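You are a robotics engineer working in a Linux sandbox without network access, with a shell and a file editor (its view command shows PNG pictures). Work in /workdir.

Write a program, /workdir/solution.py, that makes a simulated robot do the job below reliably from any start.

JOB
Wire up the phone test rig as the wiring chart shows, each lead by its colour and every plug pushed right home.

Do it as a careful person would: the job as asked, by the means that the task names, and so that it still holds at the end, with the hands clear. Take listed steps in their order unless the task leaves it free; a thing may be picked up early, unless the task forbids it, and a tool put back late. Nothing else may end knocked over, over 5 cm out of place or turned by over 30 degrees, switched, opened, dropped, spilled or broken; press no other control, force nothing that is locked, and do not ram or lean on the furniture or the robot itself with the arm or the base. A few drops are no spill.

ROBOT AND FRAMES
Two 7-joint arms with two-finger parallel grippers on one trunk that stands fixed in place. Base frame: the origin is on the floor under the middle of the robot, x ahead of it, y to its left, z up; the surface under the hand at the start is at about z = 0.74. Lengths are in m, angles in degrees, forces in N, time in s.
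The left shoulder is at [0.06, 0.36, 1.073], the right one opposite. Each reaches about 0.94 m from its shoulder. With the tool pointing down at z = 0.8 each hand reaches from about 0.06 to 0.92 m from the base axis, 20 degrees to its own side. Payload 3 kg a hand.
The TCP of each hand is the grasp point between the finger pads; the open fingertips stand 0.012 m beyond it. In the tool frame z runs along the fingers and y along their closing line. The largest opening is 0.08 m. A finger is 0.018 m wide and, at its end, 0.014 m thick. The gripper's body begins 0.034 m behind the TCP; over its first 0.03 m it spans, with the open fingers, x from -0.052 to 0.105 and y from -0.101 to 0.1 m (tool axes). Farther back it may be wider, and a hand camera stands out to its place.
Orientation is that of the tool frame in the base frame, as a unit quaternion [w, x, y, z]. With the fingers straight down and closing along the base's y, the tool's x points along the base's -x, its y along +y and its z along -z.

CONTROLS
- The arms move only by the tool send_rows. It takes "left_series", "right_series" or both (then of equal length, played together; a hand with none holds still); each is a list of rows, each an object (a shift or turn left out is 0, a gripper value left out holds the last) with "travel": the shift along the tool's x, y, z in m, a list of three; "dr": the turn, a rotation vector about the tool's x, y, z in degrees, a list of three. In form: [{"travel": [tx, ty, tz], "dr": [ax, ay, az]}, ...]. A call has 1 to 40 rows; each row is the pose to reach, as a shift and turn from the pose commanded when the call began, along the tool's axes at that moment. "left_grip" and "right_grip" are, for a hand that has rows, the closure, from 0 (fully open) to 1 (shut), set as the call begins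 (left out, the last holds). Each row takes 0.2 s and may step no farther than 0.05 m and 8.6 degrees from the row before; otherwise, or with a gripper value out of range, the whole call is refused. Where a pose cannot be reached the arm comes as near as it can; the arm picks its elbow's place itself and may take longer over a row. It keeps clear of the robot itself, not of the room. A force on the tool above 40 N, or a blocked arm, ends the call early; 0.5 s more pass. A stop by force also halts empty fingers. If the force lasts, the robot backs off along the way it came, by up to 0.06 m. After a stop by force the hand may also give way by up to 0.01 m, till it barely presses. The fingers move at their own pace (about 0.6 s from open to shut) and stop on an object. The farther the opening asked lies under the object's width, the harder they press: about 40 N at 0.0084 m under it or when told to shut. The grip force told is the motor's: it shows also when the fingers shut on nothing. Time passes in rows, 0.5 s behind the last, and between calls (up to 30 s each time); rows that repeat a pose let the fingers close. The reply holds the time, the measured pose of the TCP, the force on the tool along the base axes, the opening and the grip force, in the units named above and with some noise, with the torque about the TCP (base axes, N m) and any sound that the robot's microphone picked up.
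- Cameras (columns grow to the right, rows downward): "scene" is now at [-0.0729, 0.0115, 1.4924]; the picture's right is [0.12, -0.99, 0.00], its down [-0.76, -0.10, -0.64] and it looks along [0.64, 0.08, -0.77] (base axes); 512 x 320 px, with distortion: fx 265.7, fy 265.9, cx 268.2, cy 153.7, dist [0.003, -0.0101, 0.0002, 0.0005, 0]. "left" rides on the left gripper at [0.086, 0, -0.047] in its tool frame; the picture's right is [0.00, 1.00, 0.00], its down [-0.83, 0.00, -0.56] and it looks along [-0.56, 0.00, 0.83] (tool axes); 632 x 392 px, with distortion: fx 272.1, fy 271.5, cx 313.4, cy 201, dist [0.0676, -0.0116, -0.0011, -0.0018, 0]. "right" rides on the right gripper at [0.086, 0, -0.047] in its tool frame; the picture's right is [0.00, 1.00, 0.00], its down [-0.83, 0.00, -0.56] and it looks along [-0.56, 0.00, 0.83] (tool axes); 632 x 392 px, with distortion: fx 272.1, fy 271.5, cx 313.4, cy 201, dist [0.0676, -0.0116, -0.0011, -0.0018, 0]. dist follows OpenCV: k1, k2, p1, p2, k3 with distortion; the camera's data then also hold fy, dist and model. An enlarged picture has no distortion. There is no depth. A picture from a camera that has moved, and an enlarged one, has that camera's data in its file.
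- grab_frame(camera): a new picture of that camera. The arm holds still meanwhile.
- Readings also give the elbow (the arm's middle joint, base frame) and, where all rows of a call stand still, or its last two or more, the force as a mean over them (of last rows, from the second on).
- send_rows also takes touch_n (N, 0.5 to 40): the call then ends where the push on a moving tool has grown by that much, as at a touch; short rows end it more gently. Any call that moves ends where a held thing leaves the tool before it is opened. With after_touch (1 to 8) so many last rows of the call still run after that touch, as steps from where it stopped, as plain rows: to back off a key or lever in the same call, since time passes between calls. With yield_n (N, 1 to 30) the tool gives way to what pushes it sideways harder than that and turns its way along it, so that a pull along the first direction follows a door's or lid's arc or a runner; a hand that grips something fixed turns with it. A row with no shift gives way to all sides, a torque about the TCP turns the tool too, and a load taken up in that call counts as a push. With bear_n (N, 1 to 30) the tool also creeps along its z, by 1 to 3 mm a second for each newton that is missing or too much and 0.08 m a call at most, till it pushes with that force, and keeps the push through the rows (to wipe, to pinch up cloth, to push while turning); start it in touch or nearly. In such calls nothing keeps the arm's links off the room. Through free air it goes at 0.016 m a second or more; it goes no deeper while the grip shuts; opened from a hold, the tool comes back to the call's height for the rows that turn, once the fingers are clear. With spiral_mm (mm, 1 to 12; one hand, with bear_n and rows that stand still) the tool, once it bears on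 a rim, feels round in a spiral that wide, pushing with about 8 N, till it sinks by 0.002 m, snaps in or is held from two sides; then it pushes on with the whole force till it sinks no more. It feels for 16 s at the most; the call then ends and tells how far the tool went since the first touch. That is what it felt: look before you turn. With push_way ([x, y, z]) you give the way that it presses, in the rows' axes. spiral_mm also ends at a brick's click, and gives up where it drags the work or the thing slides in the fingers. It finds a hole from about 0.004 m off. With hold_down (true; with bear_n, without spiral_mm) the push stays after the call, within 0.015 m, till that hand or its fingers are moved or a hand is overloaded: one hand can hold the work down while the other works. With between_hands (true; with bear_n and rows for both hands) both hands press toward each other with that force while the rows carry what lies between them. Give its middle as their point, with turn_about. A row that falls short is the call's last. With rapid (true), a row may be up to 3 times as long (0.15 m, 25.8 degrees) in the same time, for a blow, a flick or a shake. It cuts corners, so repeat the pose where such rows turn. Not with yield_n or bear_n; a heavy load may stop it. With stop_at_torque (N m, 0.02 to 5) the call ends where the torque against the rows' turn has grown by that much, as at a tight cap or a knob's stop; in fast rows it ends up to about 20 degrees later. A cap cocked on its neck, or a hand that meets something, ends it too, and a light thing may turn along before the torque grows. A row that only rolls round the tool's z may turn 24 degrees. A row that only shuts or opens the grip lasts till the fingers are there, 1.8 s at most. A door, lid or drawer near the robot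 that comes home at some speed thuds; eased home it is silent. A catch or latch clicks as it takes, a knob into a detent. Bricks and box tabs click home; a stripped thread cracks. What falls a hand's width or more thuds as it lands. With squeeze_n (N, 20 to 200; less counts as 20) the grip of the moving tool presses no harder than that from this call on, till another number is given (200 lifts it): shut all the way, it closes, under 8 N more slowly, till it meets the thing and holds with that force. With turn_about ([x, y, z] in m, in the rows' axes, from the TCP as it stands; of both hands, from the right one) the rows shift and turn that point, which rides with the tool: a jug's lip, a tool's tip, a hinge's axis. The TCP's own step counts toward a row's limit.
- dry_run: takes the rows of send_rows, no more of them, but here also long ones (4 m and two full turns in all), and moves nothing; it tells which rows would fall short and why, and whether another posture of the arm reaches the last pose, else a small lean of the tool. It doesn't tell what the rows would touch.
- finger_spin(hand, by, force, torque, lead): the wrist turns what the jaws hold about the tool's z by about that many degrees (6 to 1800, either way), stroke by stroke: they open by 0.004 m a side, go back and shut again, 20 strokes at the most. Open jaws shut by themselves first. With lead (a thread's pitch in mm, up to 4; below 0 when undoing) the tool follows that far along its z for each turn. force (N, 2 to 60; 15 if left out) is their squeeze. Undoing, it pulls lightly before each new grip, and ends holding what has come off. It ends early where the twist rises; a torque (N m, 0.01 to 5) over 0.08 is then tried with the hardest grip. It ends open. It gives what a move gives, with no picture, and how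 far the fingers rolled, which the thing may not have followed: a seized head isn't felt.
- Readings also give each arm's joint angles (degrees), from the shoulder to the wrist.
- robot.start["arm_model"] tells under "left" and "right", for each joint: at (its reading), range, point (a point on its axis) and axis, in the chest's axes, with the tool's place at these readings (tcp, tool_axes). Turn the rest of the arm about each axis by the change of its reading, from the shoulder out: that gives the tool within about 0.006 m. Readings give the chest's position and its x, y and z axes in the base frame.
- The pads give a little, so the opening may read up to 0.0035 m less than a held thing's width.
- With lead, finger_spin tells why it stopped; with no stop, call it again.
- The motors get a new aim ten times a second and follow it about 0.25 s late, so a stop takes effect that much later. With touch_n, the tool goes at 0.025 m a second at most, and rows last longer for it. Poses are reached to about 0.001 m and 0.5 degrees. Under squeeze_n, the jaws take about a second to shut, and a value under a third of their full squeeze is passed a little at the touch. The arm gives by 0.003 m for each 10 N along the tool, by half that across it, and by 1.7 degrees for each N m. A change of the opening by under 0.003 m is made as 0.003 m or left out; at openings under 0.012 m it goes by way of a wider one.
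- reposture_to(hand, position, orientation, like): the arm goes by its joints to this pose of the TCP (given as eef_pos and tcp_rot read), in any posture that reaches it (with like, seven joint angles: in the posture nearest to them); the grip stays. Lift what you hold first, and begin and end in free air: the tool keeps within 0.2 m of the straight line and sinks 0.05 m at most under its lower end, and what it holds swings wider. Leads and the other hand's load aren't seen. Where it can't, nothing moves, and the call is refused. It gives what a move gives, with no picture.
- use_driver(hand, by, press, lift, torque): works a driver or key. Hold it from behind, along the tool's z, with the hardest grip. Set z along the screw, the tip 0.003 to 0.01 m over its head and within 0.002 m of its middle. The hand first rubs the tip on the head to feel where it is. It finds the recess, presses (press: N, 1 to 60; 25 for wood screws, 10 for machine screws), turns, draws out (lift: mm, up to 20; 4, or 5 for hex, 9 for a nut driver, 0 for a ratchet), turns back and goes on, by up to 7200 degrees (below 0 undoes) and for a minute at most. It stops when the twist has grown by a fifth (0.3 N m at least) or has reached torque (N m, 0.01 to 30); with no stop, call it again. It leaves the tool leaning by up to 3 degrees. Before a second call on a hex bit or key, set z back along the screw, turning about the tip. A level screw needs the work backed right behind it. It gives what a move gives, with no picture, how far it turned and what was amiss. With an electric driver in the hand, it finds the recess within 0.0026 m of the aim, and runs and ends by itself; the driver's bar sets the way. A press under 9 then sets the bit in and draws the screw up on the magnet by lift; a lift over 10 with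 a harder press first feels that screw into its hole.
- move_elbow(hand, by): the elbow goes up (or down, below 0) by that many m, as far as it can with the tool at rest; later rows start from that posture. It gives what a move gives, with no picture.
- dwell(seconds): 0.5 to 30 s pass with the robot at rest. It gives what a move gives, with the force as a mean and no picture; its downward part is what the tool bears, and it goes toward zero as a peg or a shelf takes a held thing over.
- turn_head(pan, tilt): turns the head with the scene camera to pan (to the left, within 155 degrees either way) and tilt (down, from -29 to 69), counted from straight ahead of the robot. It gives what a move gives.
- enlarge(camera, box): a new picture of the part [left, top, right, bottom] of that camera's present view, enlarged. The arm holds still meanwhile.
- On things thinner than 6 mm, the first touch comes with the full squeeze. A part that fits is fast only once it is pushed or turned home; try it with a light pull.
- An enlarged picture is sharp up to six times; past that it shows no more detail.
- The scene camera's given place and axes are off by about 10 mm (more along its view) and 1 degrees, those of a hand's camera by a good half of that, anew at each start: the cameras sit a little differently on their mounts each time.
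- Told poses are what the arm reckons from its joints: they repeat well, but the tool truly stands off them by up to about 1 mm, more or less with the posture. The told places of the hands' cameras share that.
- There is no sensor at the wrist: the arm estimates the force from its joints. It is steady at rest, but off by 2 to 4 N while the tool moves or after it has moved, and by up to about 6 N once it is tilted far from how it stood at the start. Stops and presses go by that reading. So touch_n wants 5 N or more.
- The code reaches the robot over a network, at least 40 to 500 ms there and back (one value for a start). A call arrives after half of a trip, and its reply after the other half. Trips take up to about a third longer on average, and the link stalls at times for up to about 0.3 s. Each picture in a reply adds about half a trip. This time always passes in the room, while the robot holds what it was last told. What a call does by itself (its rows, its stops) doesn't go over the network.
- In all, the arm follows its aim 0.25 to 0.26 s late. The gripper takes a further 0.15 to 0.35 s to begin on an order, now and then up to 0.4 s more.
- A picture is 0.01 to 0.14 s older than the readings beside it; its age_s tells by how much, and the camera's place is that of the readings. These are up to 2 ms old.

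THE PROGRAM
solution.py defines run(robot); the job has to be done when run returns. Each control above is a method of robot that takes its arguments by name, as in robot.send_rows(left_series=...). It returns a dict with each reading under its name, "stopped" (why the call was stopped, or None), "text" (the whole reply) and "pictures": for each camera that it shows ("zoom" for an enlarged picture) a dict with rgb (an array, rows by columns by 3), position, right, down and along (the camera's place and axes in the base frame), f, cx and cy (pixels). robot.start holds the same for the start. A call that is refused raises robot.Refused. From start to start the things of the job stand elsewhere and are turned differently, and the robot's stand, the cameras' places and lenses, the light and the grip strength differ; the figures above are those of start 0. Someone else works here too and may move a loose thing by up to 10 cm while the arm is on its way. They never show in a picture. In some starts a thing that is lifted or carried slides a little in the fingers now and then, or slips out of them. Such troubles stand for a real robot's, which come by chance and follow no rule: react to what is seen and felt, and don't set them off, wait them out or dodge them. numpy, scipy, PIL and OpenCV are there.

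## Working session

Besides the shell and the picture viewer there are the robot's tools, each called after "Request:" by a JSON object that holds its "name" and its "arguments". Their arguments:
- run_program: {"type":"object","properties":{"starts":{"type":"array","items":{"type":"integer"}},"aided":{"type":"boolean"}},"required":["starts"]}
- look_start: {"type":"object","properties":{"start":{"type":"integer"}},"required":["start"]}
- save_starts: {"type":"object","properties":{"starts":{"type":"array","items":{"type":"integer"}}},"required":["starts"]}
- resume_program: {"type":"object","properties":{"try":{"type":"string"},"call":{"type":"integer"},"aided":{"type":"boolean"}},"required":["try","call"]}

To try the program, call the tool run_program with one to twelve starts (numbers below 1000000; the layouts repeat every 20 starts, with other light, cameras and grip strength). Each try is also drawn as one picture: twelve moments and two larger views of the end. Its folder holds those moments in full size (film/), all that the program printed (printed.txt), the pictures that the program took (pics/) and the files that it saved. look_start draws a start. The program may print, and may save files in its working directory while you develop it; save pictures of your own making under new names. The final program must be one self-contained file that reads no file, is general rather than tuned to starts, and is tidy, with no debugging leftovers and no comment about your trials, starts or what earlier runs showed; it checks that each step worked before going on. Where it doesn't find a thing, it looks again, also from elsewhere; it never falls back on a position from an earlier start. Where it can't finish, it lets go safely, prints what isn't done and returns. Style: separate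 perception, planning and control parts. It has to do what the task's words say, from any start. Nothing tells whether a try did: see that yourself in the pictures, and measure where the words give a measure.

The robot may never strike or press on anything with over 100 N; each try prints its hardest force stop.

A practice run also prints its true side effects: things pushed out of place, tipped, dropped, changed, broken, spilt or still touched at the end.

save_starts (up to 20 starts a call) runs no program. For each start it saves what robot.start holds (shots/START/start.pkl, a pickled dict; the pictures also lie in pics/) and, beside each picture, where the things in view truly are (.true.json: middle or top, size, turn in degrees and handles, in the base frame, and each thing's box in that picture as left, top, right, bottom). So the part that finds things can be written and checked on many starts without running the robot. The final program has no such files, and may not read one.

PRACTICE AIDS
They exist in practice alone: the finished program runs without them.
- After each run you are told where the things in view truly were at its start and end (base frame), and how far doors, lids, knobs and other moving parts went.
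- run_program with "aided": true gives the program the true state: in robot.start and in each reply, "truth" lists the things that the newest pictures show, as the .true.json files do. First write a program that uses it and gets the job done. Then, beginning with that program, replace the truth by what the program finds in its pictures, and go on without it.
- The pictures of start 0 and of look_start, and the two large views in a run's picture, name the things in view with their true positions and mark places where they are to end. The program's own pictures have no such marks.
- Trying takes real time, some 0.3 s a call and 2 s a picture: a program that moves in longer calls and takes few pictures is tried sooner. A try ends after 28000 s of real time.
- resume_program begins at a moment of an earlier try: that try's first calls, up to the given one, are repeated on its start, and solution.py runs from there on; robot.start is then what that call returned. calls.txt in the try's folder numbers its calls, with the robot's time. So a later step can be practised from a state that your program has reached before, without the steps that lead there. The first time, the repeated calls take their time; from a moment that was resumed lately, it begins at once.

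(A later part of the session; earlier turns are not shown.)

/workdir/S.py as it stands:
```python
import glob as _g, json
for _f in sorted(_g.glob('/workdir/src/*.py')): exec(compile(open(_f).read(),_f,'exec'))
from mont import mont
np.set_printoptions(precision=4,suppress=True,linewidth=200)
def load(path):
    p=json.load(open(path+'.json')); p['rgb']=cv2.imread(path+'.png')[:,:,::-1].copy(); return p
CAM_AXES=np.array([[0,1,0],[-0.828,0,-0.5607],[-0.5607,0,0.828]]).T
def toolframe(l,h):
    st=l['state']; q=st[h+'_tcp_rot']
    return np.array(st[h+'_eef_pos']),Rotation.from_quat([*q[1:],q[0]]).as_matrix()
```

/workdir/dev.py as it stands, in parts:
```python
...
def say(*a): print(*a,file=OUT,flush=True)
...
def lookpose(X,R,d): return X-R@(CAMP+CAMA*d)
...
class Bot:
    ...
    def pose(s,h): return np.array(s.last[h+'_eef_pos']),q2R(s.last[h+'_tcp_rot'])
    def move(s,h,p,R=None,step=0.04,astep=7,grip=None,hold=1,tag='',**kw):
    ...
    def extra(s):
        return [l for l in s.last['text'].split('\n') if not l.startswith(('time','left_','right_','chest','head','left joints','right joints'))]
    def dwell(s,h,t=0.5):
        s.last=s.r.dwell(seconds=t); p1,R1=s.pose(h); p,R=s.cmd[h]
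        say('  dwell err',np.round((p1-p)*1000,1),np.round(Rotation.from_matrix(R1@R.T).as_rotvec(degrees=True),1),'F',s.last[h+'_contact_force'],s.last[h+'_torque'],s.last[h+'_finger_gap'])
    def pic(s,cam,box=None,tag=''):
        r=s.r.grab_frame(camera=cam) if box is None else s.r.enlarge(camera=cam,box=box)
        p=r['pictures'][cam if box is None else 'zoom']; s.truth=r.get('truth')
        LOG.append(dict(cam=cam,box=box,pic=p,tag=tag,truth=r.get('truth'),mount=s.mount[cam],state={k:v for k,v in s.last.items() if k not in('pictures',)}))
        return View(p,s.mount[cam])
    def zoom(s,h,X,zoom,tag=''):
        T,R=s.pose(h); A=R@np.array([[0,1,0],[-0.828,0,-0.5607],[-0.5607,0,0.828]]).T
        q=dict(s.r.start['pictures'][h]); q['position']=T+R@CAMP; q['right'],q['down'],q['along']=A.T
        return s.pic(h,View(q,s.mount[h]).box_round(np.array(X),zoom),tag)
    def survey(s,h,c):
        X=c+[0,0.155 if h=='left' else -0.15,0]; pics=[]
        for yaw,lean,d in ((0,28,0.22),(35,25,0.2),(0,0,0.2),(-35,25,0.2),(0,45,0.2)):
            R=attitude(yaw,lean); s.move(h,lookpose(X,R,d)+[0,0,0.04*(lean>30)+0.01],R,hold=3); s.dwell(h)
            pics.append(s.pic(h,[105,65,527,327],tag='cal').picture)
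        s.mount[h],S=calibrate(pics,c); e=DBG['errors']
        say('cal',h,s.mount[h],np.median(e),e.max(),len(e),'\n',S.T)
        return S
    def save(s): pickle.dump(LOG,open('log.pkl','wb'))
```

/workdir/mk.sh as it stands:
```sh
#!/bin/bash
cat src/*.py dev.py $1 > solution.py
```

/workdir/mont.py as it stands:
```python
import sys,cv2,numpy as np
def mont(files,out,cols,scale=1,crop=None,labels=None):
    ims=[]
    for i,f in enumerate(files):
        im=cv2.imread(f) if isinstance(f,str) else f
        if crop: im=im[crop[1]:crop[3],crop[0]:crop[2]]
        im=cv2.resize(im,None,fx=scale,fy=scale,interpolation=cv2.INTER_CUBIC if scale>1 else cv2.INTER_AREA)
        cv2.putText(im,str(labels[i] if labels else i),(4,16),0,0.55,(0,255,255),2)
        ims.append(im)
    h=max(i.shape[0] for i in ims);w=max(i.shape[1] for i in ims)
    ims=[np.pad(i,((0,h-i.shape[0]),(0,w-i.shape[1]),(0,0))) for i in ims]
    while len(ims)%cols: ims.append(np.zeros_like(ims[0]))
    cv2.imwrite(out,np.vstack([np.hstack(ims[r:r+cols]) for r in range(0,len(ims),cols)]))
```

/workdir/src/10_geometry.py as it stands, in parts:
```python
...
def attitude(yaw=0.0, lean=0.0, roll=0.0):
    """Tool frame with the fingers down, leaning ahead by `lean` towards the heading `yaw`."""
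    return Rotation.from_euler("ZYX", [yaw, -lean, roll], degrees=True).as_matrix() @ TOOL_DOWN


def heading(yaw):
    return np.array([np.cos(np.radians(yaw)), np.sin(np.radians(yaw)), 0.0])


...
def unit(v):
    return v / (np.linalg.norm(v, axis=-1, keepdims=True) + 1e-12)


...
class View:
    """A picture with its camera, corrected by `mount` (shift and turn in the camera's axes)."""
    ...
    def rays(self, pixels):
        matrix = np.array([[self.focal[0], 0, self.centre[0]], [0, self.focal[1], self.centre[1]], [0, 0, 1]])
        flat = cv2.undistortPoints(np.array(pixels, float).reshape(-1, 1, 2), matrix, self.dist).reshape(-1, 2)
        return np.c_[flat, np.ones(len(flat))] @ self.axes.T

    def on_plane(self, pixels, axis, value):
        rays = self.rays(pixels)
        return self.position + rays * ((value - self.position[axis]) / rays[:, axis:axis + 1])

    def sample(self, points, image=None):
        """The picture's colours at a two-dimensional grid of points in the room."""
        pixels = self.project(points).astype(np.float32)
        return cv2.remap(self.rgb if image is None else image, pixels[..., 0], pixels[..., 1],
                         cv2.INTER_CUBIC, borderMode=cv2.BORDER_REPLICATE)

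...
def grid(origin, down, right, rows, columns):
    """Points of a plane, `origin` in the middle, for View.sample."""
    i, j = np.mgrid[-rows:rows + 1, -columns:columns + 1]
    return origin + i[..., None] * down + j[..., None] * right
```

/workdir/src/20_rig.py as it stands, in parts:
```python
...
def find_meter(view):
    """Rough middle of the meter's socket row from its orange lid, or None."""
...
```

Request:
{"name": "run_program", "arguments": {"starts": [1], "aided": true}}

```text
start 1: the program ran to its end; ended at 100 s after 64 calls; force stops 0; side effects: none; picture: runs/005_start1/film.png
truly, at the start (base frame, m): blue lead middle [0.532, 0.383, 0.742]; blue phone plug middle [0.637, 0.42, 0.744], turned -85.0 degrees; blue usb plug middle [0.641, 0.364, 0.744], turned -85.0 degrees; red lead middle [0.532, 0.165, 0.742]; red banana plug middle [0.643, 0.138, 0.745], turned -118.0 degrees; red banana plug middle [0.617, 0.088, 0.745], turned -118.0 degrees; black lead middle [0.505, 0.28, 0.742]; black banana plug middle [0.616, 0.252, 0.745], turned -119.0 degrees; black banana plug middle [0.59, 0.203, 0.745], turned -119.0 degrees; white lead middle [0.54, -0.012, 0.742]; white usb plug middle [0.64, 0.037, 0.744], turned -79.0 degrees; white phone plug middle [0.65, -0.018, 0.744], turned -79.0 degrees; yellow lead middle [0.489, -0.142, 0.743]; yellow usb plug middle [0.594, -0.173, 0.745], turned -120.0 degrees; yellow power plug middle [0.571, -0.222, 0.745], turned -121.0 degrees; green lead middle [0.545, -0.115, 0.743]
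truly, at the end (base frame, m): blue lead middle [0.532, 0.383, 0.742]; blue phone plug middle [0.637, 0.42, 0.744], turned -85.0 degrees; blue usb plug middle [0.641, 0.364, 0.744], turned -85.0 degrees; red lead middle [0.532, 0.165, 0.742]; red banana plug middle [0.643, 0.138, 0.745], turned -118.0 degrees; red banana plug middle [0.617, 0.088, 0.745], turned -118.0 degrees; black lead middle [0.505, 0.28, 0.742]; black banana plug middle [0.616, 0.252, 0.745], turned -119.0 degrees; black banana plug middle [0.59, 0.203, 0.745], turned -119.0 degrees; white lead middle [0.54, -0.012, 0.742]; white usb plug middle [0.64, 0.037, 0.744], turned -79.0 degrees; white phone plug middle [0.65, -0.018, 0.744], turned -79.0 degrees; yellow lead middle [0.489, -0.142, 0.743]; yellow usb plug middle [0.594, -0.173, 0.745], turned -120.0 degrees; yellow power plug middle [0.571, -0.222, 0.745], turned -121.0 degrees; green lead middle [0.545, -0.115, 0.743]
```

```bash
cd /workdir; head -24 runs/005_start1/out.txt | cut -c1-200; grep -A3 '^cal right' runs/005_start1/out.txt; cat > t5.py <<'E'
from S import *
L=pickle.load(open('runs/005_start1/log.pkl','rb'))
ims=[];lab=[]
for l in L:
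    if 'plug' in l['tag'] or l['tag']=='green':
        v=View(l['pic'],l['mount']); X=v.on_plane([[316,196]],2,0.745)[0]
        t=min([t for t in l['truth'] if 'plug' in t['name']],key=lambda t:np.linalg.norm(t['centre']-X))
        print(l['tag'],t)
        a=heading(t['yaw']+90); n=heading(t['yaw'])
        im=v.sample(grid(np.array(t['centre']),n*0.0001,a*0.0001,140,400))[:,:,::-1].copy()
        for k in range(0,801,50): cv2.line(im,(k,270),(k,280 if k%100 else 255),(0,255,255))
        ims.append(im); lab.append(t['name'])
mont(ims,'tmp/a.png',2,1,labels=lab)
ims=[l['pic']['rgb'][:,:,::-1].copy() for l in L if l['tag'] in('side','own','dev')]
mont(ims,'tmp/b.png',3,1)
E
python3 t5.py
```

```text
 right [ 0.4  -0.5   1.05] err [0.  0.  0.3] [0. 0. 0.] F [1.5, 1.3, 0.8] gap 0.0799 0.1 None t 3.0 []
  dwell err [0.4 0.2 0.3] [0. 0. 0.] F [1.4, 1.1, 0.8] [-0.03, 0.18, 0.04] 0.0799
  dwell err [0.4 0.2 0.3] [0. 0. 0.] F [1.4, 1.1, 1.0] [-0.04, 0.18, 0.04] 0.0799
  dwell err [0.4 0.2 0.3] [0. 0. 0.] F [1.4, 1.1, 1.0] [-0.04, 0.18, 0.05] 0.0799
 left [0.6256 0.237  0.8873] err [-0.5  0.2 -0.1] [-0.1 -0.  -0. ] F [-3.1, -1.2, 3.7] gap 0.0799 0.0 None t 10.8 []
  dwell err [-0.5  0.1 -0.1] [-0.1 -0.  -0.1] F [-3.1, -1.1, 3.7] [-0.02, -0.11, 0.26] 0.0799
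 left [0.6615 0.1947 0.8819] err [-0.4 -0.2 -0.1] [0.  0.2 0.2] F [-0.9, 1.0, 1.4] gap 0.0799 0.1 None t 14.6 []
  dwell err [-0.4 -0.2 -0.1] [-0.1  0.2  0.1] F [-0.9, 1.0, 1.4] [-0.32, -0.05, -0.01] 0.0799
 left [0.6959 0.237  0.9041] err [-0.3  0.3 -0.2] [-0.1  0.1  0.1] F [-3.2, 0.8, 2.2] gap 0.0799 0.1 None t 18.6 []
  dwell err [-0.3  0.3 -0.1] [-0.1  0.   0.1] F [-3.1, 0.7, 2.2] [-0.09, -0.49, 0.44] 0.0799
 left [0.6615 0.2793 0.8819] err [-0.2  0.4  0.4] [ 0.3 -0.1  0.1] F [-0.1, -2.7, 3.6] gap 0.0799 0.1 None t 22.6 []
  dwell err [-0.1  0.4  0.4] [ 0.3 -0.1  0.1] F [0.0, -2.7, 3.5] [0.37, 0.15, 0.36] 0.0799
 left [0.6197 0.237  0.8909] err [ 0.4  0.4 -0.1] [-0.1 -0.1 -0.1] F [0.2, -2.4, 2.9] gap 0.0799 0.0 None t 26.4 []
  dwell err [ 0.4  0.5 -0.2] [-0.1 -0.1 -0.1] F [0.2, -2.5, 2.9] [0.31, 0.16, 0.28] 0.0799
cal left [-0.0017 -0.002   0.0023 -0.0052  0.003   0.0003] 0.1423786915909962 0.5935574879099896 28 
 [[ 0.7037  0.7038  0.7039  0.7039  0.7038  0.7037  0.7035  0.7035  0.7035  0.7035  0.7034  0.7034]
 [ 0.361   0.2805  0.2288  0.1869  0.1232  0.0852  0.0429  0.0029 -0.0858 -0.1126 -0.1775 -0.2195]
 [ 0.7752  0.775   0.7748  0.7748  0.7748  0.7748  0.7747  0.7746  0.7745  0.7745  0.7744  0.7743]]
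 left [0.6722 0.42   0.8797] err [-0.1  0.  -0.2] [0.  0.1 0. ] F [-1.7, -2.2, 0.8] gap 0.0799 0.0 None t 37.2 []
 left [0.6762 0.364  0.8797] err [-0.  -0.2 -0. ] [0.  0.1 0. ] F [0.1, -1.1, 1.5] gap 0.0799 0.1 None t 39.1 []
 left [0.6782 0.138  0.8807] err [-0.3  0.1 -0.2] [0.1 0.1 0.1] F [-1.0, -0.4, 2.9] gap 0.0799 0.1 None t 41.8 []
 left [0.6512 0.252  0.8807] err [-0.3  0.3  0.1] [0.  0.1 0. ] F [-1.3, 0.4, 1.7] gap 0.0799 0.0 None t 43.8 []
 left [0.6361 0.232  1.0096] err [ 0.1  0.  -0.3] [ 0.1  0.2 -0.2] F [-3.9, -1.8, 0.4] gap 0.0799 0.1 None t 46.5 []
 left [ 0.6361 -0.038   1.0096] err [ 0.4 -0.  -0.2] [ 0.1  0.2 -0.1] F [-0.3, 0.2, 1.4] gap 0.0799 0.0 None t 49.3 []
cal right [ 0.0006 -0.0032 -0.0144 -0.0048 -0.0047 -0.0075] 0.209889472189255 0.3831375709509837 31 
 [[ 0.7041  0.7042  0.7042  0.7043  0.7043  0.7044  0.7044  0.7045  0.7045  0.7046  0.7046  0.7047]
 [ 0.3596  0.2796  0.2281  0.1861  0.1224  0.0843  0.0424  0.0024 -0.0866 -0.1136 -0.1786 -0.2206]
 [ 0.7761  0.776   0.7759  0.7758  0.7757  0.7757  0.7756  0.7755  0.7754  0.7754  0.7753  0.7752]]
blue phone plug {'name': 'blue phone plug', 'centre': [0.637, 0.42, 0.744], 'size': [0.013, 0.008, 0.042], 'yaw': -85.0, 'tilt': 90, 'foot_top_z': [0.74, 0.748]}
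blue usb plug {'name': 'blue usb plug', 'centre': [0.641, 0.364, 0.744], 'size': [0.016, 0.009, 0.046], 'yaw': -85.0, 'tilt': 90, 'foot_top_z': [0.74, 0.749]}
red banana plug {'name': 'red banana plug', 'centre': [0.643, 0.138, 0.745], 'size': [0.011, 0.011, 0.054], 'yaw': -118.0, 'tilt': 90, 'foot_top_z': [0.74, 0.751]}
black banana plug {'name': 'black banana plug', 'centre': [0.616, 0.252, 0.745], 'size': [0.011, 0.011, 0.054], 'yaw': -119.0, 'tilt': 90, 'foot_top_z': [0.74, 0.751]}
white usb plug {'name': 'white usb plug', 'centre': [0.64, 0.037, 0.744], 'size': [0.016, 0.009, 0.046], 'yaw': -79.0, 'tilt': 90, 'foot_top_z': [0.74, 0.749]}
white phone plug {'name': 'white phone plug', 'centre': [0.65, -0.018, 0.744], 'size': [0.013, 0.008, 0.042], 'yaw': -79.0, 'tilt': 90, 'foot_top_z': [0.74, 0.748]}
yellow usb plug {'name': 'yellow usb plug', 'centre': [0.594, -0.173, 0.745], 'size': [0.016, 0.009, 0.046], 'yaw': -120.0, 'tilt': 88, 'foot_top_z': [0.74, 0.751]}
yellow power plug {'name': 'yellow power plug', 'centre': [0.571, -0.222, 0.745], 'size': [0.011, 0.011, 0.046], 'yaw': -121.0, 'tilt': 90, 'foot_top_z': [0.74, 0.751]}
green {'name': 'white phone plug', 'centre': [0.65, -0.018, 0.744], 'size': [0.013, 0.008, 0.042], 'yaw': -79.0, 'tilt': 90, 'foot_top_z': [0.74, 0.748]}
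```

View /workdir/tmp/a.png

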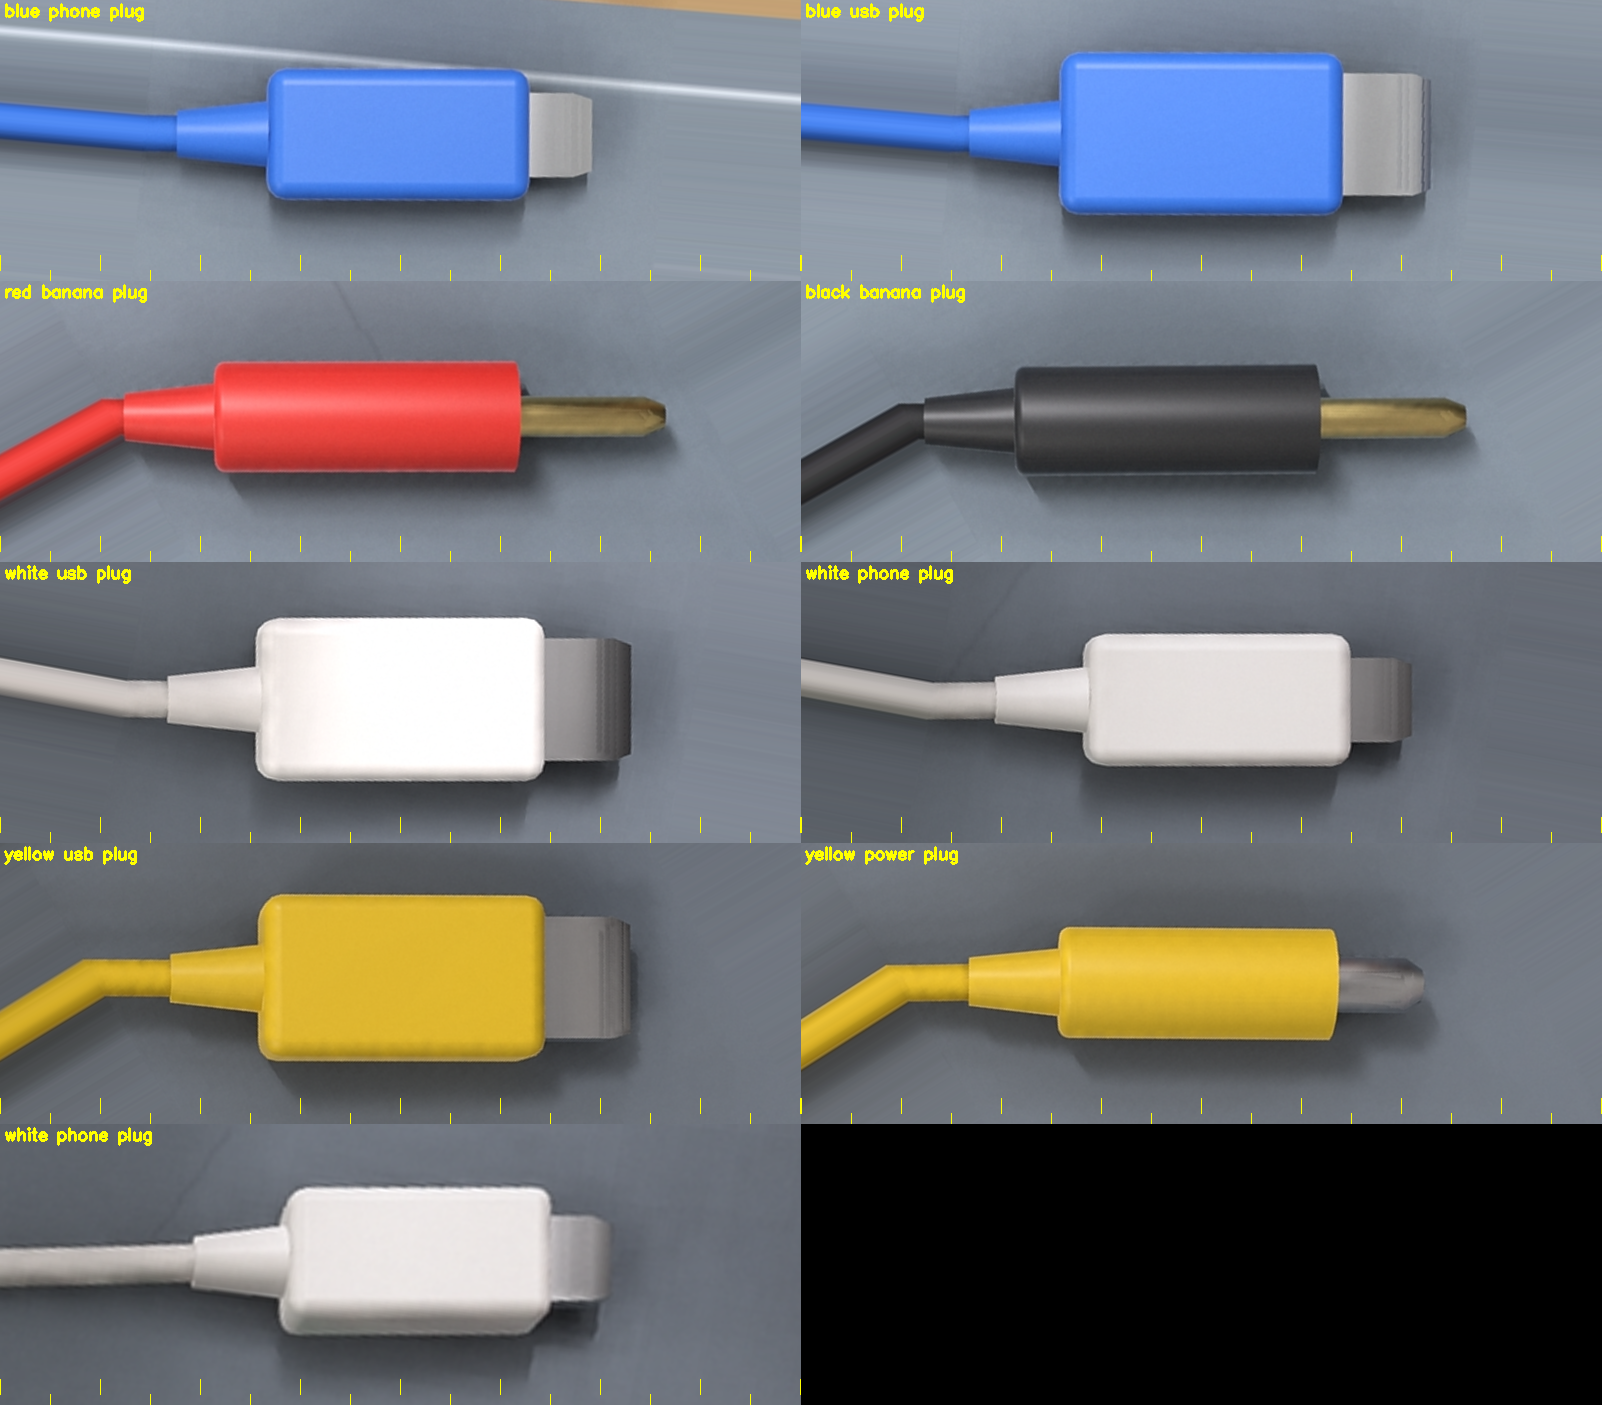

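View /workdir/tmp/b.png

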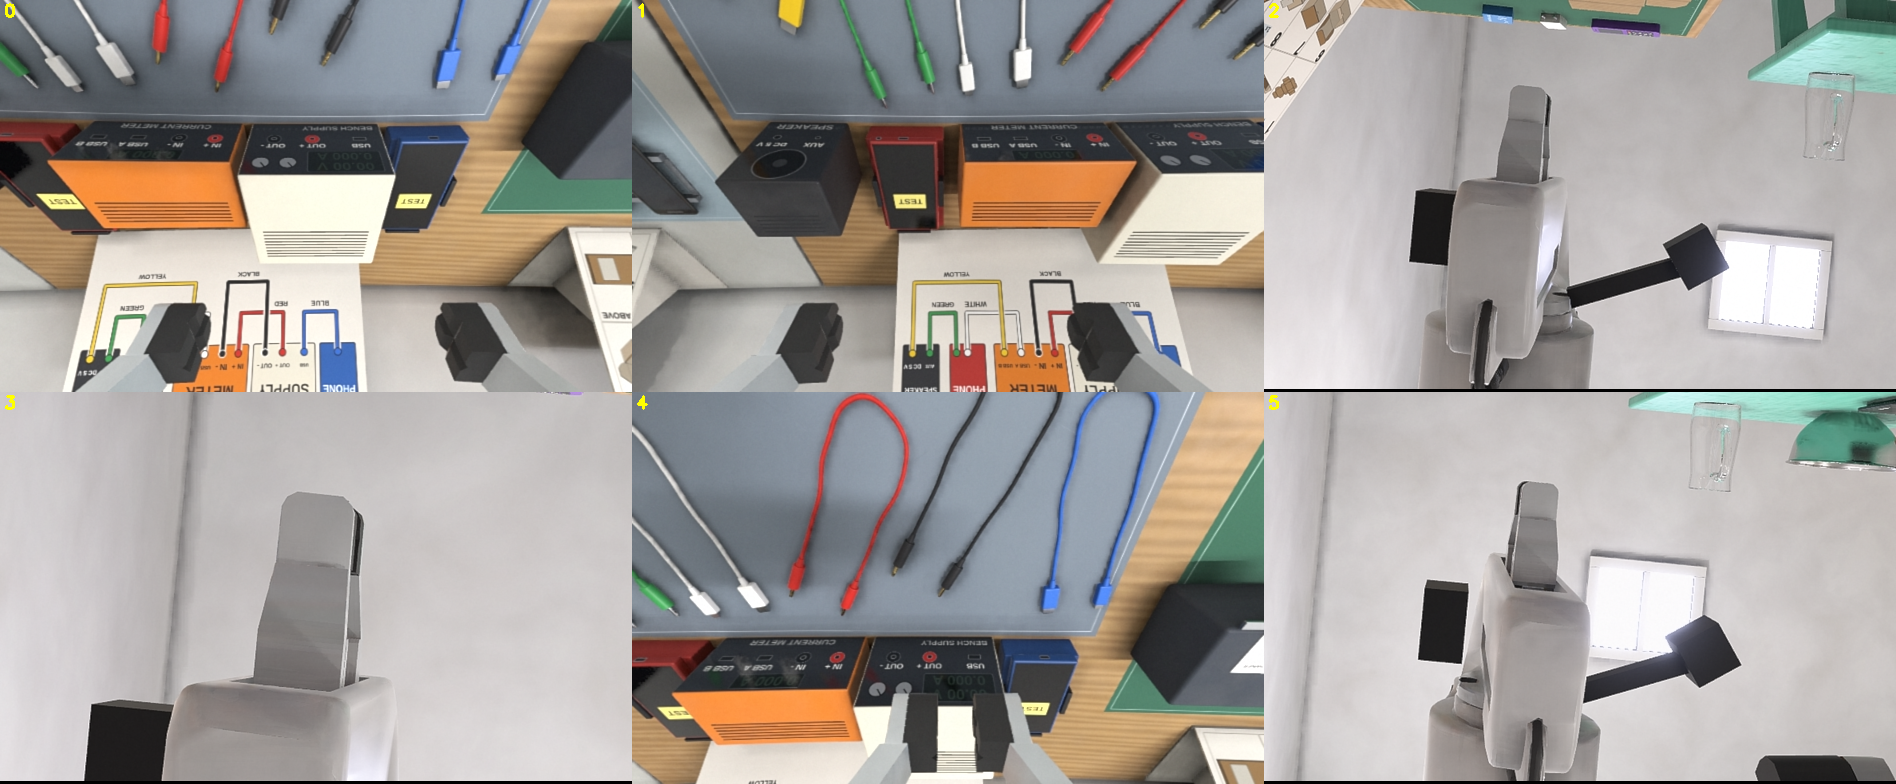

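```bash
cd /workdir; cat >> S.py <<'E'
def tri(obs):
    A=np.zeros((3,3));b=np.zeros(3)
    for v,uv in obs:
        d=unit(v.rays([uv])[0]); M=np.eye(3)-np.outer(d,d); A+=M;b+=M@v.position
    return np.linalg.solve(A,b)
E
cat > t6.py <<'E'
from S import *
L=pickle.load(open('runs/005_start1/log.pkl','rb'))
sd=[l for l in L if l['tag']=='side']; T,R=toolframe(sd[0],'left')
a,z,b=[View(l['pic'],l['mount']) for l in sd]
A=lambda u,v:(a,(u-1264,v)); B=lambda u,v:(b,(u-1264,v-392))
for n,p,q in [('box front-low',(1414,193),(1424,586)),('box front-high',(1410,261),(1420,661)),('cam tip',(1707,224),(1718,621)),('cam out',(1728,267),(1741,664)),('cam in',(1664,246),(1680,641)),('cam back',(1689,290),(1703,686)),('fing',(1512,86),(1523,482)),('fing2',(1545,87),(1554,483))]:
    print(n,(tri([A(*p),B(*q)])-T)@R*1000)
print((z.on_plane([(281,502-392),(289,492-392),(345,496-392),(354,508-392),(274,562-392),(352,570-392),(255,680-392),(343,688-392)],1,T[1]-0.02)-T)@R*1000)
print((a.on_plane([(1462-1264,180),(1547-1264,186),(1448-1264,230),(1445-1264,340)],1,T[1]-0.098)-T)@R*1000)
dv=[View(l['pic'],l['mount']) for l in L if l['tag'] in('dev','own')]
o=np.array([0.7036,0.063,0.74])
print('supply top',(dv[0].on_plane([(239,174),(397,175)],0,0.7036)-o)*1000)
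print('meter top',(dv[1].on_plane([(961-632,162),(1135-632,162)],0,0.7036)-o)*1000)
print('speaker top',(dv[1].on_plane([(716-632,179),(835-632,179)],0,0.7036)-o)*1000)
print('red cradle',(dv[1].on_plane([(868-632,127),(943-632,127),(872-632,143),(937-632,143)],0,0.7036)-o)*1000)
print('blue cradle',(dv[0].on_plane([(389,127),(462,127),(397,143),(467,143)],0,0.7036)-o)*1000)
for s in (4,17):
  for l in pickle.load(open(f'runs/004_start{s}/log.pkl','rb')):
    for t in l['truth']:
        if 'audio' in t['name'] or not('plug' in t['name'] or 'lead' in t['name']): print(s,t)
E
python3 t6.py | awk '!s[$0]++'
```

```text
box front-low [-52.2622 -13.1624 -46.6385]
box front-high [-50.1357 -19.5652 -81.3393]
cam tip [ 96.0478 -11.4571 -49.332 ]
cam out [108.3034 -14.6331 -69.3295]
cam in [ 75.1174 -20.5337 -60.5306]
cam back [ 89.8724 -16.504  -82.0069]
fing [ -8.0259 -16.6898  10.5196]
fing2 [  7.9171 -11.7973  11.7161]
[[ -8.4755 -19.9513   7.979 ]
 [ -6.7482 -19.9443  10.6113]
 [  7.0587 -19.9706  10.9351]
 [  9.5415 -19.9864   8.2098]
 [ -8.7963 -20.0101  -6.8654]
 [ 10.4962 -20.0492  -7.0026]
 [-10.7108 -20.1236 -36.2038]
 [ 11.0422 -20.1667 -36.0966]]
[[-14.3795 -98.1128 -35.1453]
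 [ 19.6418 -98.1774 -34.2899]
 [-18.0721 -98.1871 -55.5624]
 [-15.1293 -98.3686 -99.4745]]
supply top [[  0.      97.592   97.7311]
 [  0.     244.6963  99.9117]]
meter top [[  0.     -87.4101  79.4808]
 [  0.      78.7299  82.0545]]
speaker top [[   0.     -303.7917  106.2221]
 [   0.     -202.8479  105.579 ]]
red cradle [[   0.     -191.3744   12.1647]
 [   0.     -105.2119   11.4658]
 [   0.     -180.7827   45.5881]
 [   0.     -111.623    45.2329]]
blue cradle [[  0.     254.8177  11.9391]
 [  0.     336.4703  14.4563]
 [  0.     256.6154  45.7187]
 [  0.     328.9689  47.5547]]
4 {'name': 'green audio plug', 'centre': [0.59, -0.14, 0.745], 'size': [0.011, 0.011, 0.051], 'yaw': -54.0, 'tilt': 90, 'foot_top_z': [0.74, 0.751]}
17 {'name': 'green audio plug', 'centre': [0.597, -0.28, 0.745], 'size': [0.011, 0.011, 0.051], 'yaw': -90.0, 'tilt': 90, 'foot_top_z': [0.74, 0.751]}
17 {'name': 'green audio plug', 'centre': [0.597, -0.336, 0.745], 'size': [0.011, 0.011, 0.051], 'yaw': -90.0, 'tilt': 90, 'foot_top_z': [0.74, 0.751]}
```

```bash
cd /workdir; cat >> dev.py <<'E'
# kind: (body length, width, height, tip length)
PL={'phone':(0.026,0.013,0.008,0.007),'usb':(0.028,0.016,0.009,0.009),'banana':(0.030,0.011,0.011,0.015),'power':(0.028,0.011,0.011,0.009),'audio':(0.028,0.011,0.011,0.014)}
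def dev_pick(b,h,t,lean=28,back=0.020,touch=True):
    kind=t['name'].split()[1]; Lb,W,H,Lt=PL[kind]
    yaw=t['yaw']+90; a=heading(yaw); R=attitude(yaw,lean)
    front=np.array(t['centre'])+a*((0.009+Lb+Lt)/2-Lt); front[2]=0.74+H/2
    T=front-a*back; T[2]=0.74+0.0155
    b.move(h,T+[0,0,0.06],R,grip=1-(W+0.014)/0.08,tag='above')
    b.move(h,T+[0,0,0.004],R,tag='low')
    if touch:
        b.move(h,T-[0,0,0.006],R,step=0.001,hold=0,touch_n=5,tag='touch'); b.dwell(h); say(b.pose(h)[0])
        T[2]=b.pose(h)[0][2]+0.001
    b.move(h,T,R,tag='at'); b.pic(h,tag='pre')
    b.move(h,T,R,grip=1,hold=5,tag='shut'); b.zoom(h,front,4,'held0')
    T1,R1=b.pose(h)
    return R.T@(front-T1)
E
cat > exp4.py <<'E'
def run(robot):
    b=Bot(robot)
    c=find_meter(View(robot.start['pictures']['scene']))
    plugs={t['name']:t for t in robot.start['truth'] if 'plug' in t['name']}
    b.move('right',[0.40,-0.3,1.05],attitude())
    h='left'
    S=b.survey(h,c)
    f=dev_pick(b,h,plugs['blue usb plug'])
    R=attitude(0,28)
    b.move(h,b.cmd[h][0]+[0,0,0.04],tag='lift'); b.zoom(h,b.pose(h)[0]+b.pose(h)[1]@f,4,'held')
    home=S[1]-R@f
    b.move(h,home-[0.03,0,0.010],R,tag='before'); b.zoom(h,S[1],4,'before'); b.pic(h,tag='before')
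    b.move(h,home-[0.012,0,0],R,tag='near'); b.dwell(h); b.zoom(h,S[1],4,'near')
    for dx in (-0.008,-0.006,-0.004,-0.002,0,0.002,0.004,0.006):
        r=b.move(h,home+[dx,0,0],R,step=0.001,hold=2,tag=f'in {dx}')
        if r['stopped'] or r[h+'_contact_force'][0]<-25: break
    b.zoom(h,S[1],4,'in')
    b.move(h,b.pose(h)[0],R,grip=1-0.028/0.08,hold=4,tag='open')
    b.move(h,b.cmd[h][0]+[-0.02,0,0.06],R,tag='away'); b.zoom(h,S[1],4,'after'); b.pic(h,tag='after')
    say([t for t in b.truth if 'blue' in t['name']])
    R=attitude(0,-25); b.move(h,lookpose(S[1]-[0.02,0,0],R,0.24),R); b.zoom(h,S[1],4,'after'); b.pic(h,tag='after')
    b.save()
E
./mk.sh exp4.py
```

```text
(no output)
```

Request:
{"name": "run_program", "arguments": {"starts": [1], "aided": true}}

```text
start 1: the program ran to its end; ended at 64 s after 48 calls; force stops 0; side effects: none; picture: runs/006_start1/film.png
truly, at the start (base frame, m): blue lead middle [0.532, 0.383, 0.742]; blue phone plug middle [0.637, 0.42, 0.744], turned -85.0 degrees; blue usb plug middle [0.641, 0.364, 0.744], turned -85.0 degrees; red lead middle [0.532, 0.165, 0.742]; red banana plug middle [0.643, 0.138, 0.745], turned -118.0 degrees; red banana plug middle [0.617, 0.088, 0.745], turned -118.0 degrees; black lead middle [0.505, 0.28, 0.742]; black banana plug middle [0.616, 0.252, 0.745], turned -119.0 degrees; black banana plug middle [0.59, 0.203, 0.745], turned -119.0 degrees; white lead middle [0.54, -0.012, 0.742]; white usb plug middle [0.64, 0.037, 0.744], turned -79.0 degrees; white phone plug middle [0.65, -0.018, 0.744], turned -79.0 degrees; yellow lead middle [0.489, -0.142, 0.743]; yellow usb plug middle [0.594, -0.173, 0.745], turned -120.0 degrees; yellow power plug middle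 [0.571, -0.222, 0.745], turned -121.0 degrees; green lead middle [0.545, -0.115, 0.743]
truly, at the end (base frame, m): blue lead middle [0.566, 0.32, 0.752]; blue phone plug middle [0.639, 0.418, 0.744], turned -63.0 degrees; blue usb plug middle [0.691, 0.28, 0.776], turned -90.0 degrees; red lead middle [0.532, 0.165, 0.742]; red banana plug middle [0.643, 0.138, 0.745], turned -118.0 degrees; red banana plug middle [0.617, 0.088, 0.745], turned -118.0 degrees; black lead middle [0.505, 0.28, 0.742]; black banana plug middle [0.616, 0.252, 0.745], turned -119.0 degrees; black banana plug middle [0.59, 0.203, 0.745], turned -119.0 degrees; white lead middle [0.54, -0.012, 0.742]; white usb plug middle [0.64, 0.037, 0.744], turned -79.0 degrees; white phone plug middle [0.65, -0.018, 0.744], turned -79.0 degrees; yellow lead middle [0.489, -0.142, 0.743]; yellow usb plug middle [0.594, -0.173, 0.745], turned -120.0 degrees; yellow power plug middle [0.571, -0.222, 0.745], turned -121.0 degrees; green lead middle [0.545, -0.115, 0.743]
```

```bash
cd /workdir; tail -n +12 runs/006_start1/out.txt | cut -c1-220; cat > show.py <<'E'
from S import *
import sys
run=sys.argv[1]; tags=sys.argv[2].split(','); cols=int(sys.argv[3]) if len(sys.argv)>3 else 3; sc=float(sys.argv[4]) if len(sys.argv)>4 else 0.8
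L=pickle.load(open(f'runs/{run}/log.pkl','rb'))
sel=[(i,l) for i,l in enumerate(L) if any(l['tag'].startswith(t) for t in tags) or str(i) in tags]
mont([l['pic']['rgb'][::-1,::-1,::-1].copy() if l['cam']!='scene' else l['pic']['rgb'][:,:,::-1].copy() for i,l in sel],'tmp/a.png',cols,sc,labels=[f"{i} {l['tag']}" for i,l in sel])
E
python3 show.py 006_start1 pre,held,before,near,in,after
```

```text
cal left [-0.0018 -0.0016  0.003  -0.0042  0.0052 -0.0006] 0.14835985092772436 0.4808556918092723 27 
 [[ 0.7037  0.7037  0.7039  0.704   0.704   0.7041  0.704   0.7041  0.7043  0.7043  0.7044  0.7044]
 [ 0.361   0.2806  0.229   0.1873  0.1238  0.0856  0.0433  0.0033 -0.0855 -0.1123 -0.1772 -0.2192]
 [ 0.7753  0.7753  0.7751  0.7751  0.7751  0.775   0.7748  0.7748  0.7747  0.7747  0.7746  0.7745]]
above left [0.635  0.3635 0.8155] err [-0.3  0.1 -0.1] [ 0.3 -0.  -0.1] F [-1.6, -0.9, 2.3] gap 0.0302 0.0 None t 30.2 []
low left [0.635  0.3635 0.7595] err [-0.2  0.3  0. ] [ 0.3 -0.  -0.1] F [0.2, -0.6, 1.6] gap 0.0302 0.0 None t 31.4 []
touch left [0.635  0.3635 0.7495] err [-0.4  0.6  4.7] [ 0.3 -0.  -0.1] F [-2.8, 0.0, 3.8] gap 0.0302 0.0 stopped in row 8 (left hand): the force on the tool changed by as much as was asked; the commanded pose now lies o
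  dwell err [ 0.  -0.1  0. ] [ 0.3 -0.  -0.1] F [-2.9, -0.1, 3.9] [-0.04, -0.28, 0.24] 0.0302
[0.6346 0.364  0.7542]
at left [0.635  0.3635 0.7552] err [-0.3 -0.7  0.4] [ 0.3 -0.  -0.1] F [-3.0, -1.0, 3.6] gap 0.0302 0.1 None t 35.9 []
shut left [0.635  0.3635 0.7552] err [ 0.4 -0.6  0.3] [ 0.3 -0.  -0.1] F [-3.4, -1.9, 3.0] gap 0.015 42.7 None t 38.4 []
lift left [0.635  0.3635 0.7952] err [ 0.4 -0.5 -0.1] [ 0.3 -0.  -0.1] F [-1.5, -0.5, 2.9] gap 0.015 43.7 None t 39.8 []
before left [0.654  0.28   0.7763] err [ 0.8 -0.5 -0.3] [0.1 0.2 0. ] F [-1.2, -2.1, 3.4] gap 0.015 43.3 None t 41.5 []
near left [0.672  0.28   0.7863] err [ 0.2 -0.8  0.3] [0.1 0.2 0. ] F [-3.2, -2.7, 2.1] gap 0.015 42.6 None t 43.0 []
  dwell err [ 0.1 -0.7  0.2] [0.1 0.2 0. ] F [-3.2, -2.8, 2.1] [0.2, -0.5, 0.11] 0.015
in -0.008 left [0.676  0.28   0.7863] err [ 0.1 -0.1  0.4] [0.1 0.1 0. ] F [-5.5, -2.5, 2.0] gap 0.015 43.3 None t 46.5 []
in -0.006 left [0.678  0.28   0.7863] err [-0.5 -0.2  0.3] [0.1 0.3 0. ] F [-6.8, -2.0, 1.7] gap 0.015 42.9 None t 48.1 []
in -0.004 left [0.68   0.28   0.7863] err [-2.  -0.1  0.3] [0.1 0.3 0.1] F [-9.9, -0.3, 2.7] gap 0.015 43.2 None t 49.8 []
in -0.002 left [0.682  0.28   0.7863] err [-2.9  0.   0.6] [0.1 0.3 0. ] F [-13.1, 0.0, 3.9] gap 0.015 43.1 None t 51.4 []
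in 0 left [0.684  0.28   0.7863] err [-3.   0.1  0.5] [0.1 0.5 0. ] F [-13.7, 1.1, 4.1] gap 0.015 43.0 None t 53.0 []
in 0.002 left [0.686  0.28   0.7863] err [-4.9  0.1  0.5] [0.1 0.6 0. ] F [-18.0, 1.2, 5.1] gap 0.015 42.9 None t 54.7 []
in 0.004 left [0.688  0.28   0.7863] err [-3.   0.3  0.6] [0.1 0.5 0. ] F [-14.4, -0.5, 4.0] gap 0.015 43.1 None t 56.4 ['heard: snap']
in 0.006 left [0.69   0.28   0.7863] err [-5.   0.4  0.6] [ 0.1  0.6 -0.1] F [-18.9, -0.2, 5.3] gap 0.015 42.9 None t 58.0 []
open left [0.685  0.2804 0.7869] err [0.4 0.1 0.4] [0.2 0.1 0.1] F [-2.4, -1.2, 1.9] gap 0.028 0.0 None t 59.9 []
away left [0.665  0.2804 0.8469] err [ 0.4 -0.4  0.4] [ 0.1  0.1 -0.1] F [-1.1, -1.8, 2.0] gap 0.028 0.2 None t 61.1 []
[{'name': 'blue lead', 'centre': [0.566, 0.32, 0.752], 'corners': [[0.67, 0.28, 0.776], [0.622, 0.41, 0.744], [0.499, 0.322, 0.745], [0.516, 0.277, 0.747]], 'top_z': 0.776}, {'name': 'blue phone plug', 'centre': [0.639, 
 left [0.7038 0.2806 0.9333] err [ 0.6 -0.2  0.3] [0.  0.1 0. ] F [-1.9, -0.2, 2.4] gap 0.028 0.1 None t 64.0 []
```

View /workdir/tmp/a.png

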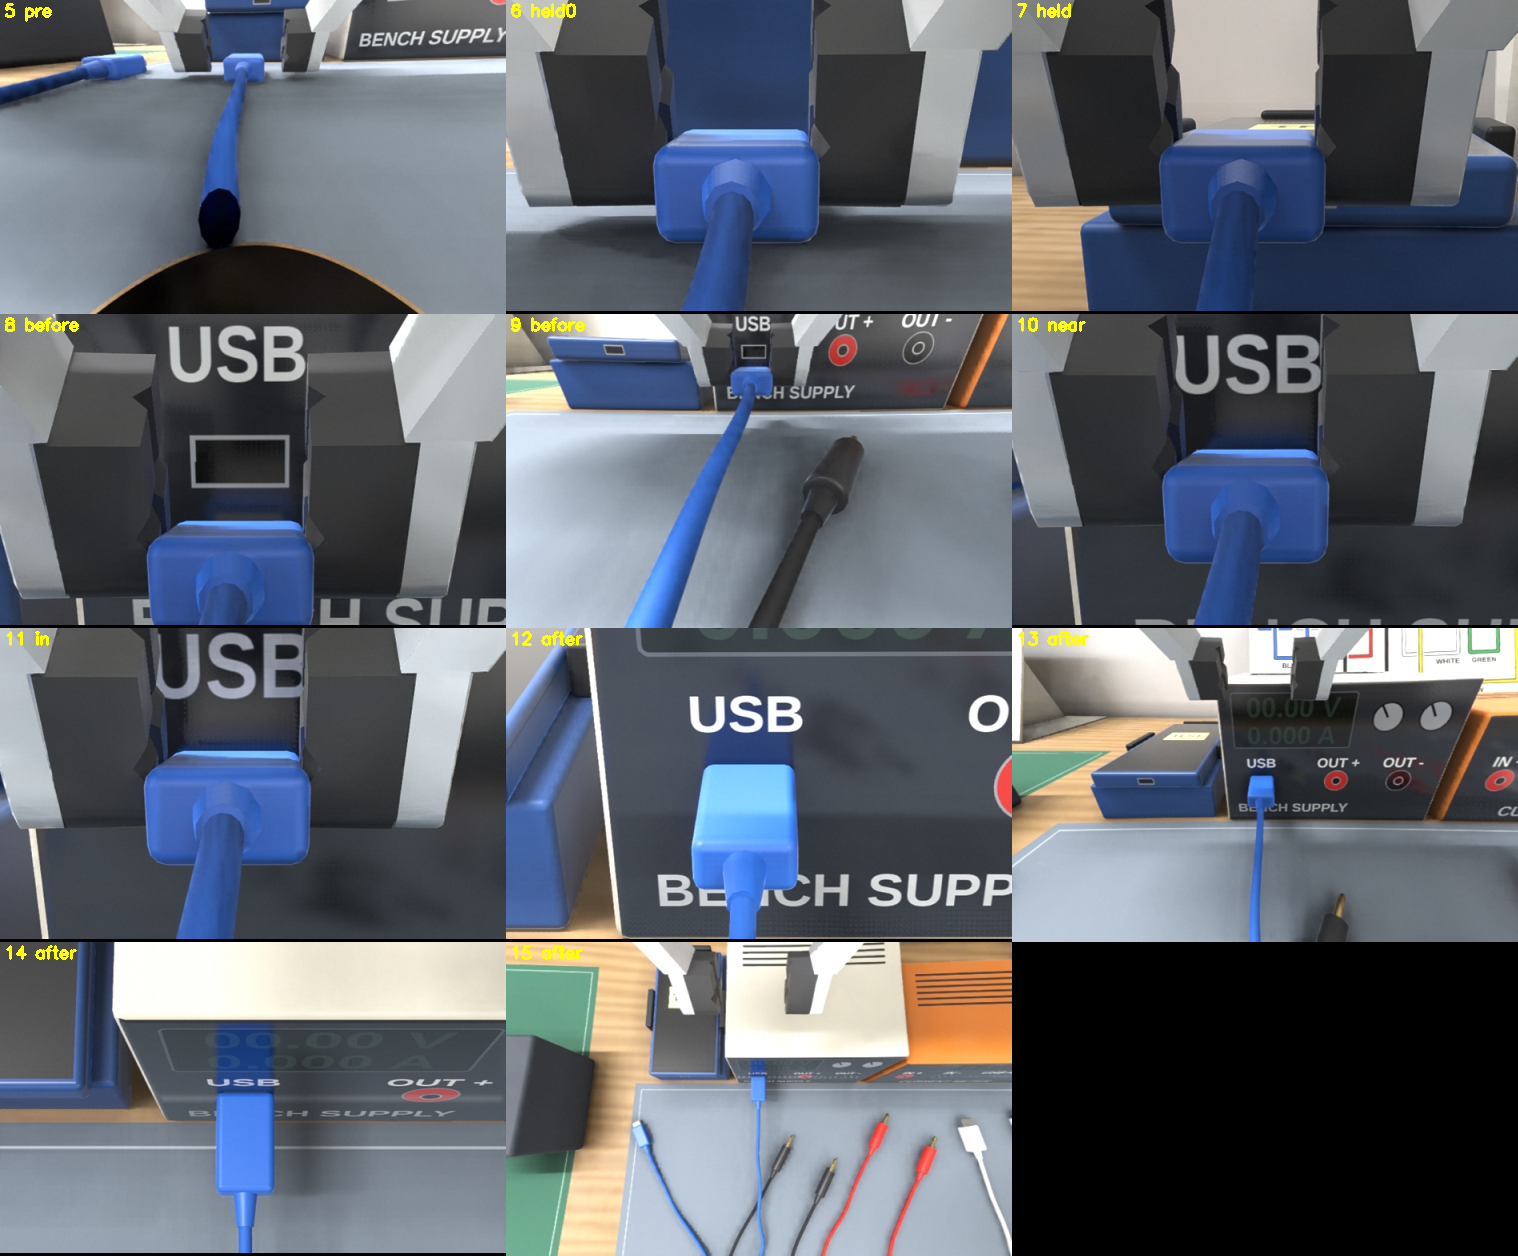

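```bash
cd /workdir; cat >> dev.py <<'E'
def dev_find(b,h,X,name):
    R=attitude(0,-25); b.move(h,lookpose(np.array(X),R,0.26),R,grip=0); b.pic(h,tag='top')
    ts=[t for t in b.truth if t['name']==name]
    return min(ts,key=lambda t:np.linalg.norm(np.array(t['centre'])-X))
def dev_tol(b,h,t,s,offs):
    kind=t['name'].split()[1]; Lt=PL[kind][3]
    f=dev_pick(b,h,t,touch=False); R=attitude(0,28)
    b.move(h,b.cmd[h][0]+[0,0,0.035],tag='lift'); b.zoom(h,b.pose(h)[0]+b.pose(h)[1]@f,4,'held')
    home=s-R@f+[0.001,0,0]
    b.move(h,home-[0.03,0,0.010],R,tag='before'); b.zoom(h,s,4,'before')
    for dy,dz in offs:
        o=np.array([0,dy,dz])/1000
        b.move(h,home+o-[Lt+0.003,0,0],R,tag='x')
        r=b.move(h,home+o-[Lt-0.005,0,0],R,step=0.002,hold=2,tag='x')
        say('RES',kind,dy,dz,'depth',np.round((b.pose(h)[0]-home-o+[Lt,0,0])*1000,1),r[h+'_contact_force'],b.extra())
        b.move(h,home+o-[Lt+0.005,0,0],R,step=0.003,tag='x')
    b.move(h,home-[0.03,0,0.010],R,tag='before'); b.zoom(h,s,4,'before2')
    b.move(h,home-[Lt+0.003,0,0],R,tag='x')
    for dx in np.arange(-Lt+0.003,0.0061,0.002):
        r=b.move(h,home+[dx,0,0],R,step=0.001,hold=1,tag='x')
        say('IN',kind,round(dx*1000),np.round((b.pose(h)[0]-home)*1000,1),r[h+'_contact_force'],r[h+'_torque'],b.extra(),[k for k in r if not k.startswith(('left','right','chest'))] if b.extra() else '')
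        if r['stopped'] or r[h+'_contact_force'][0]<-28: break
    b.zoom(h,s,4,'in')
    b.move(h,b.pose(h)[0],R,grip=1-(PL[kind][1]+0.006)/0.08,hold=4,tag='open')
    b.move(h,b.cmd[h][0]+[-0.01,0,0.06],R,tag='away'); b.zoom(h,s,4,'after')
    say('TRUTH',s,[t for t in b.truth if 'plug' in t['name'] and np.linalg.norm(t['centre']-s)<0.025])
E
cat > exp5.py <<'E'
def run(robot):
    b=Bot(robot)
    c=find_meter(View(robot.start['pictures']['scene']))
    plugs={t['name']:t for t in robot.start['truth'] if 'plug' in t['name']}
    offs=[(1,0),(-1,0),(0,1),(0,-1),(2,0),(-2,0),(0,2),(0,-2),(3,0),(-3,0),(0,3),(0,-3)]
    b.move('right',[0.40,-0.4,1.05],attitude())
    h='left'
    S=b.survey(h,c)
    try:
        dev_tol(b,h,plugs['blue usb plug'],S[1],offs)
        dev_tol(b,h,dev_find(b,h,plugs['blue phone plug']['centre'],'blue phone plug'),S[0],offs)
        dev_tol(b,h,dev_find(b,h,[0.59,0.2,0.745],'black banana plug'),S[5],offs)
        b.move(h,[0.40,0.4,1.05],attitude())
        h='right'
        S=b.survey(h,c)
        dev_tol(b,h,dev_find(b,h,plugs['yellow power plug']['centre'],'yellow power plug'),S[11],offs)
        dev_tol(b,h,dev_find(b,h,[0.65,-0.07,0.745],'green audio plug'),S[9],offs)
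    finally: b.save()
E
./mk.sh exp5.py
```

```text
(no output)
```

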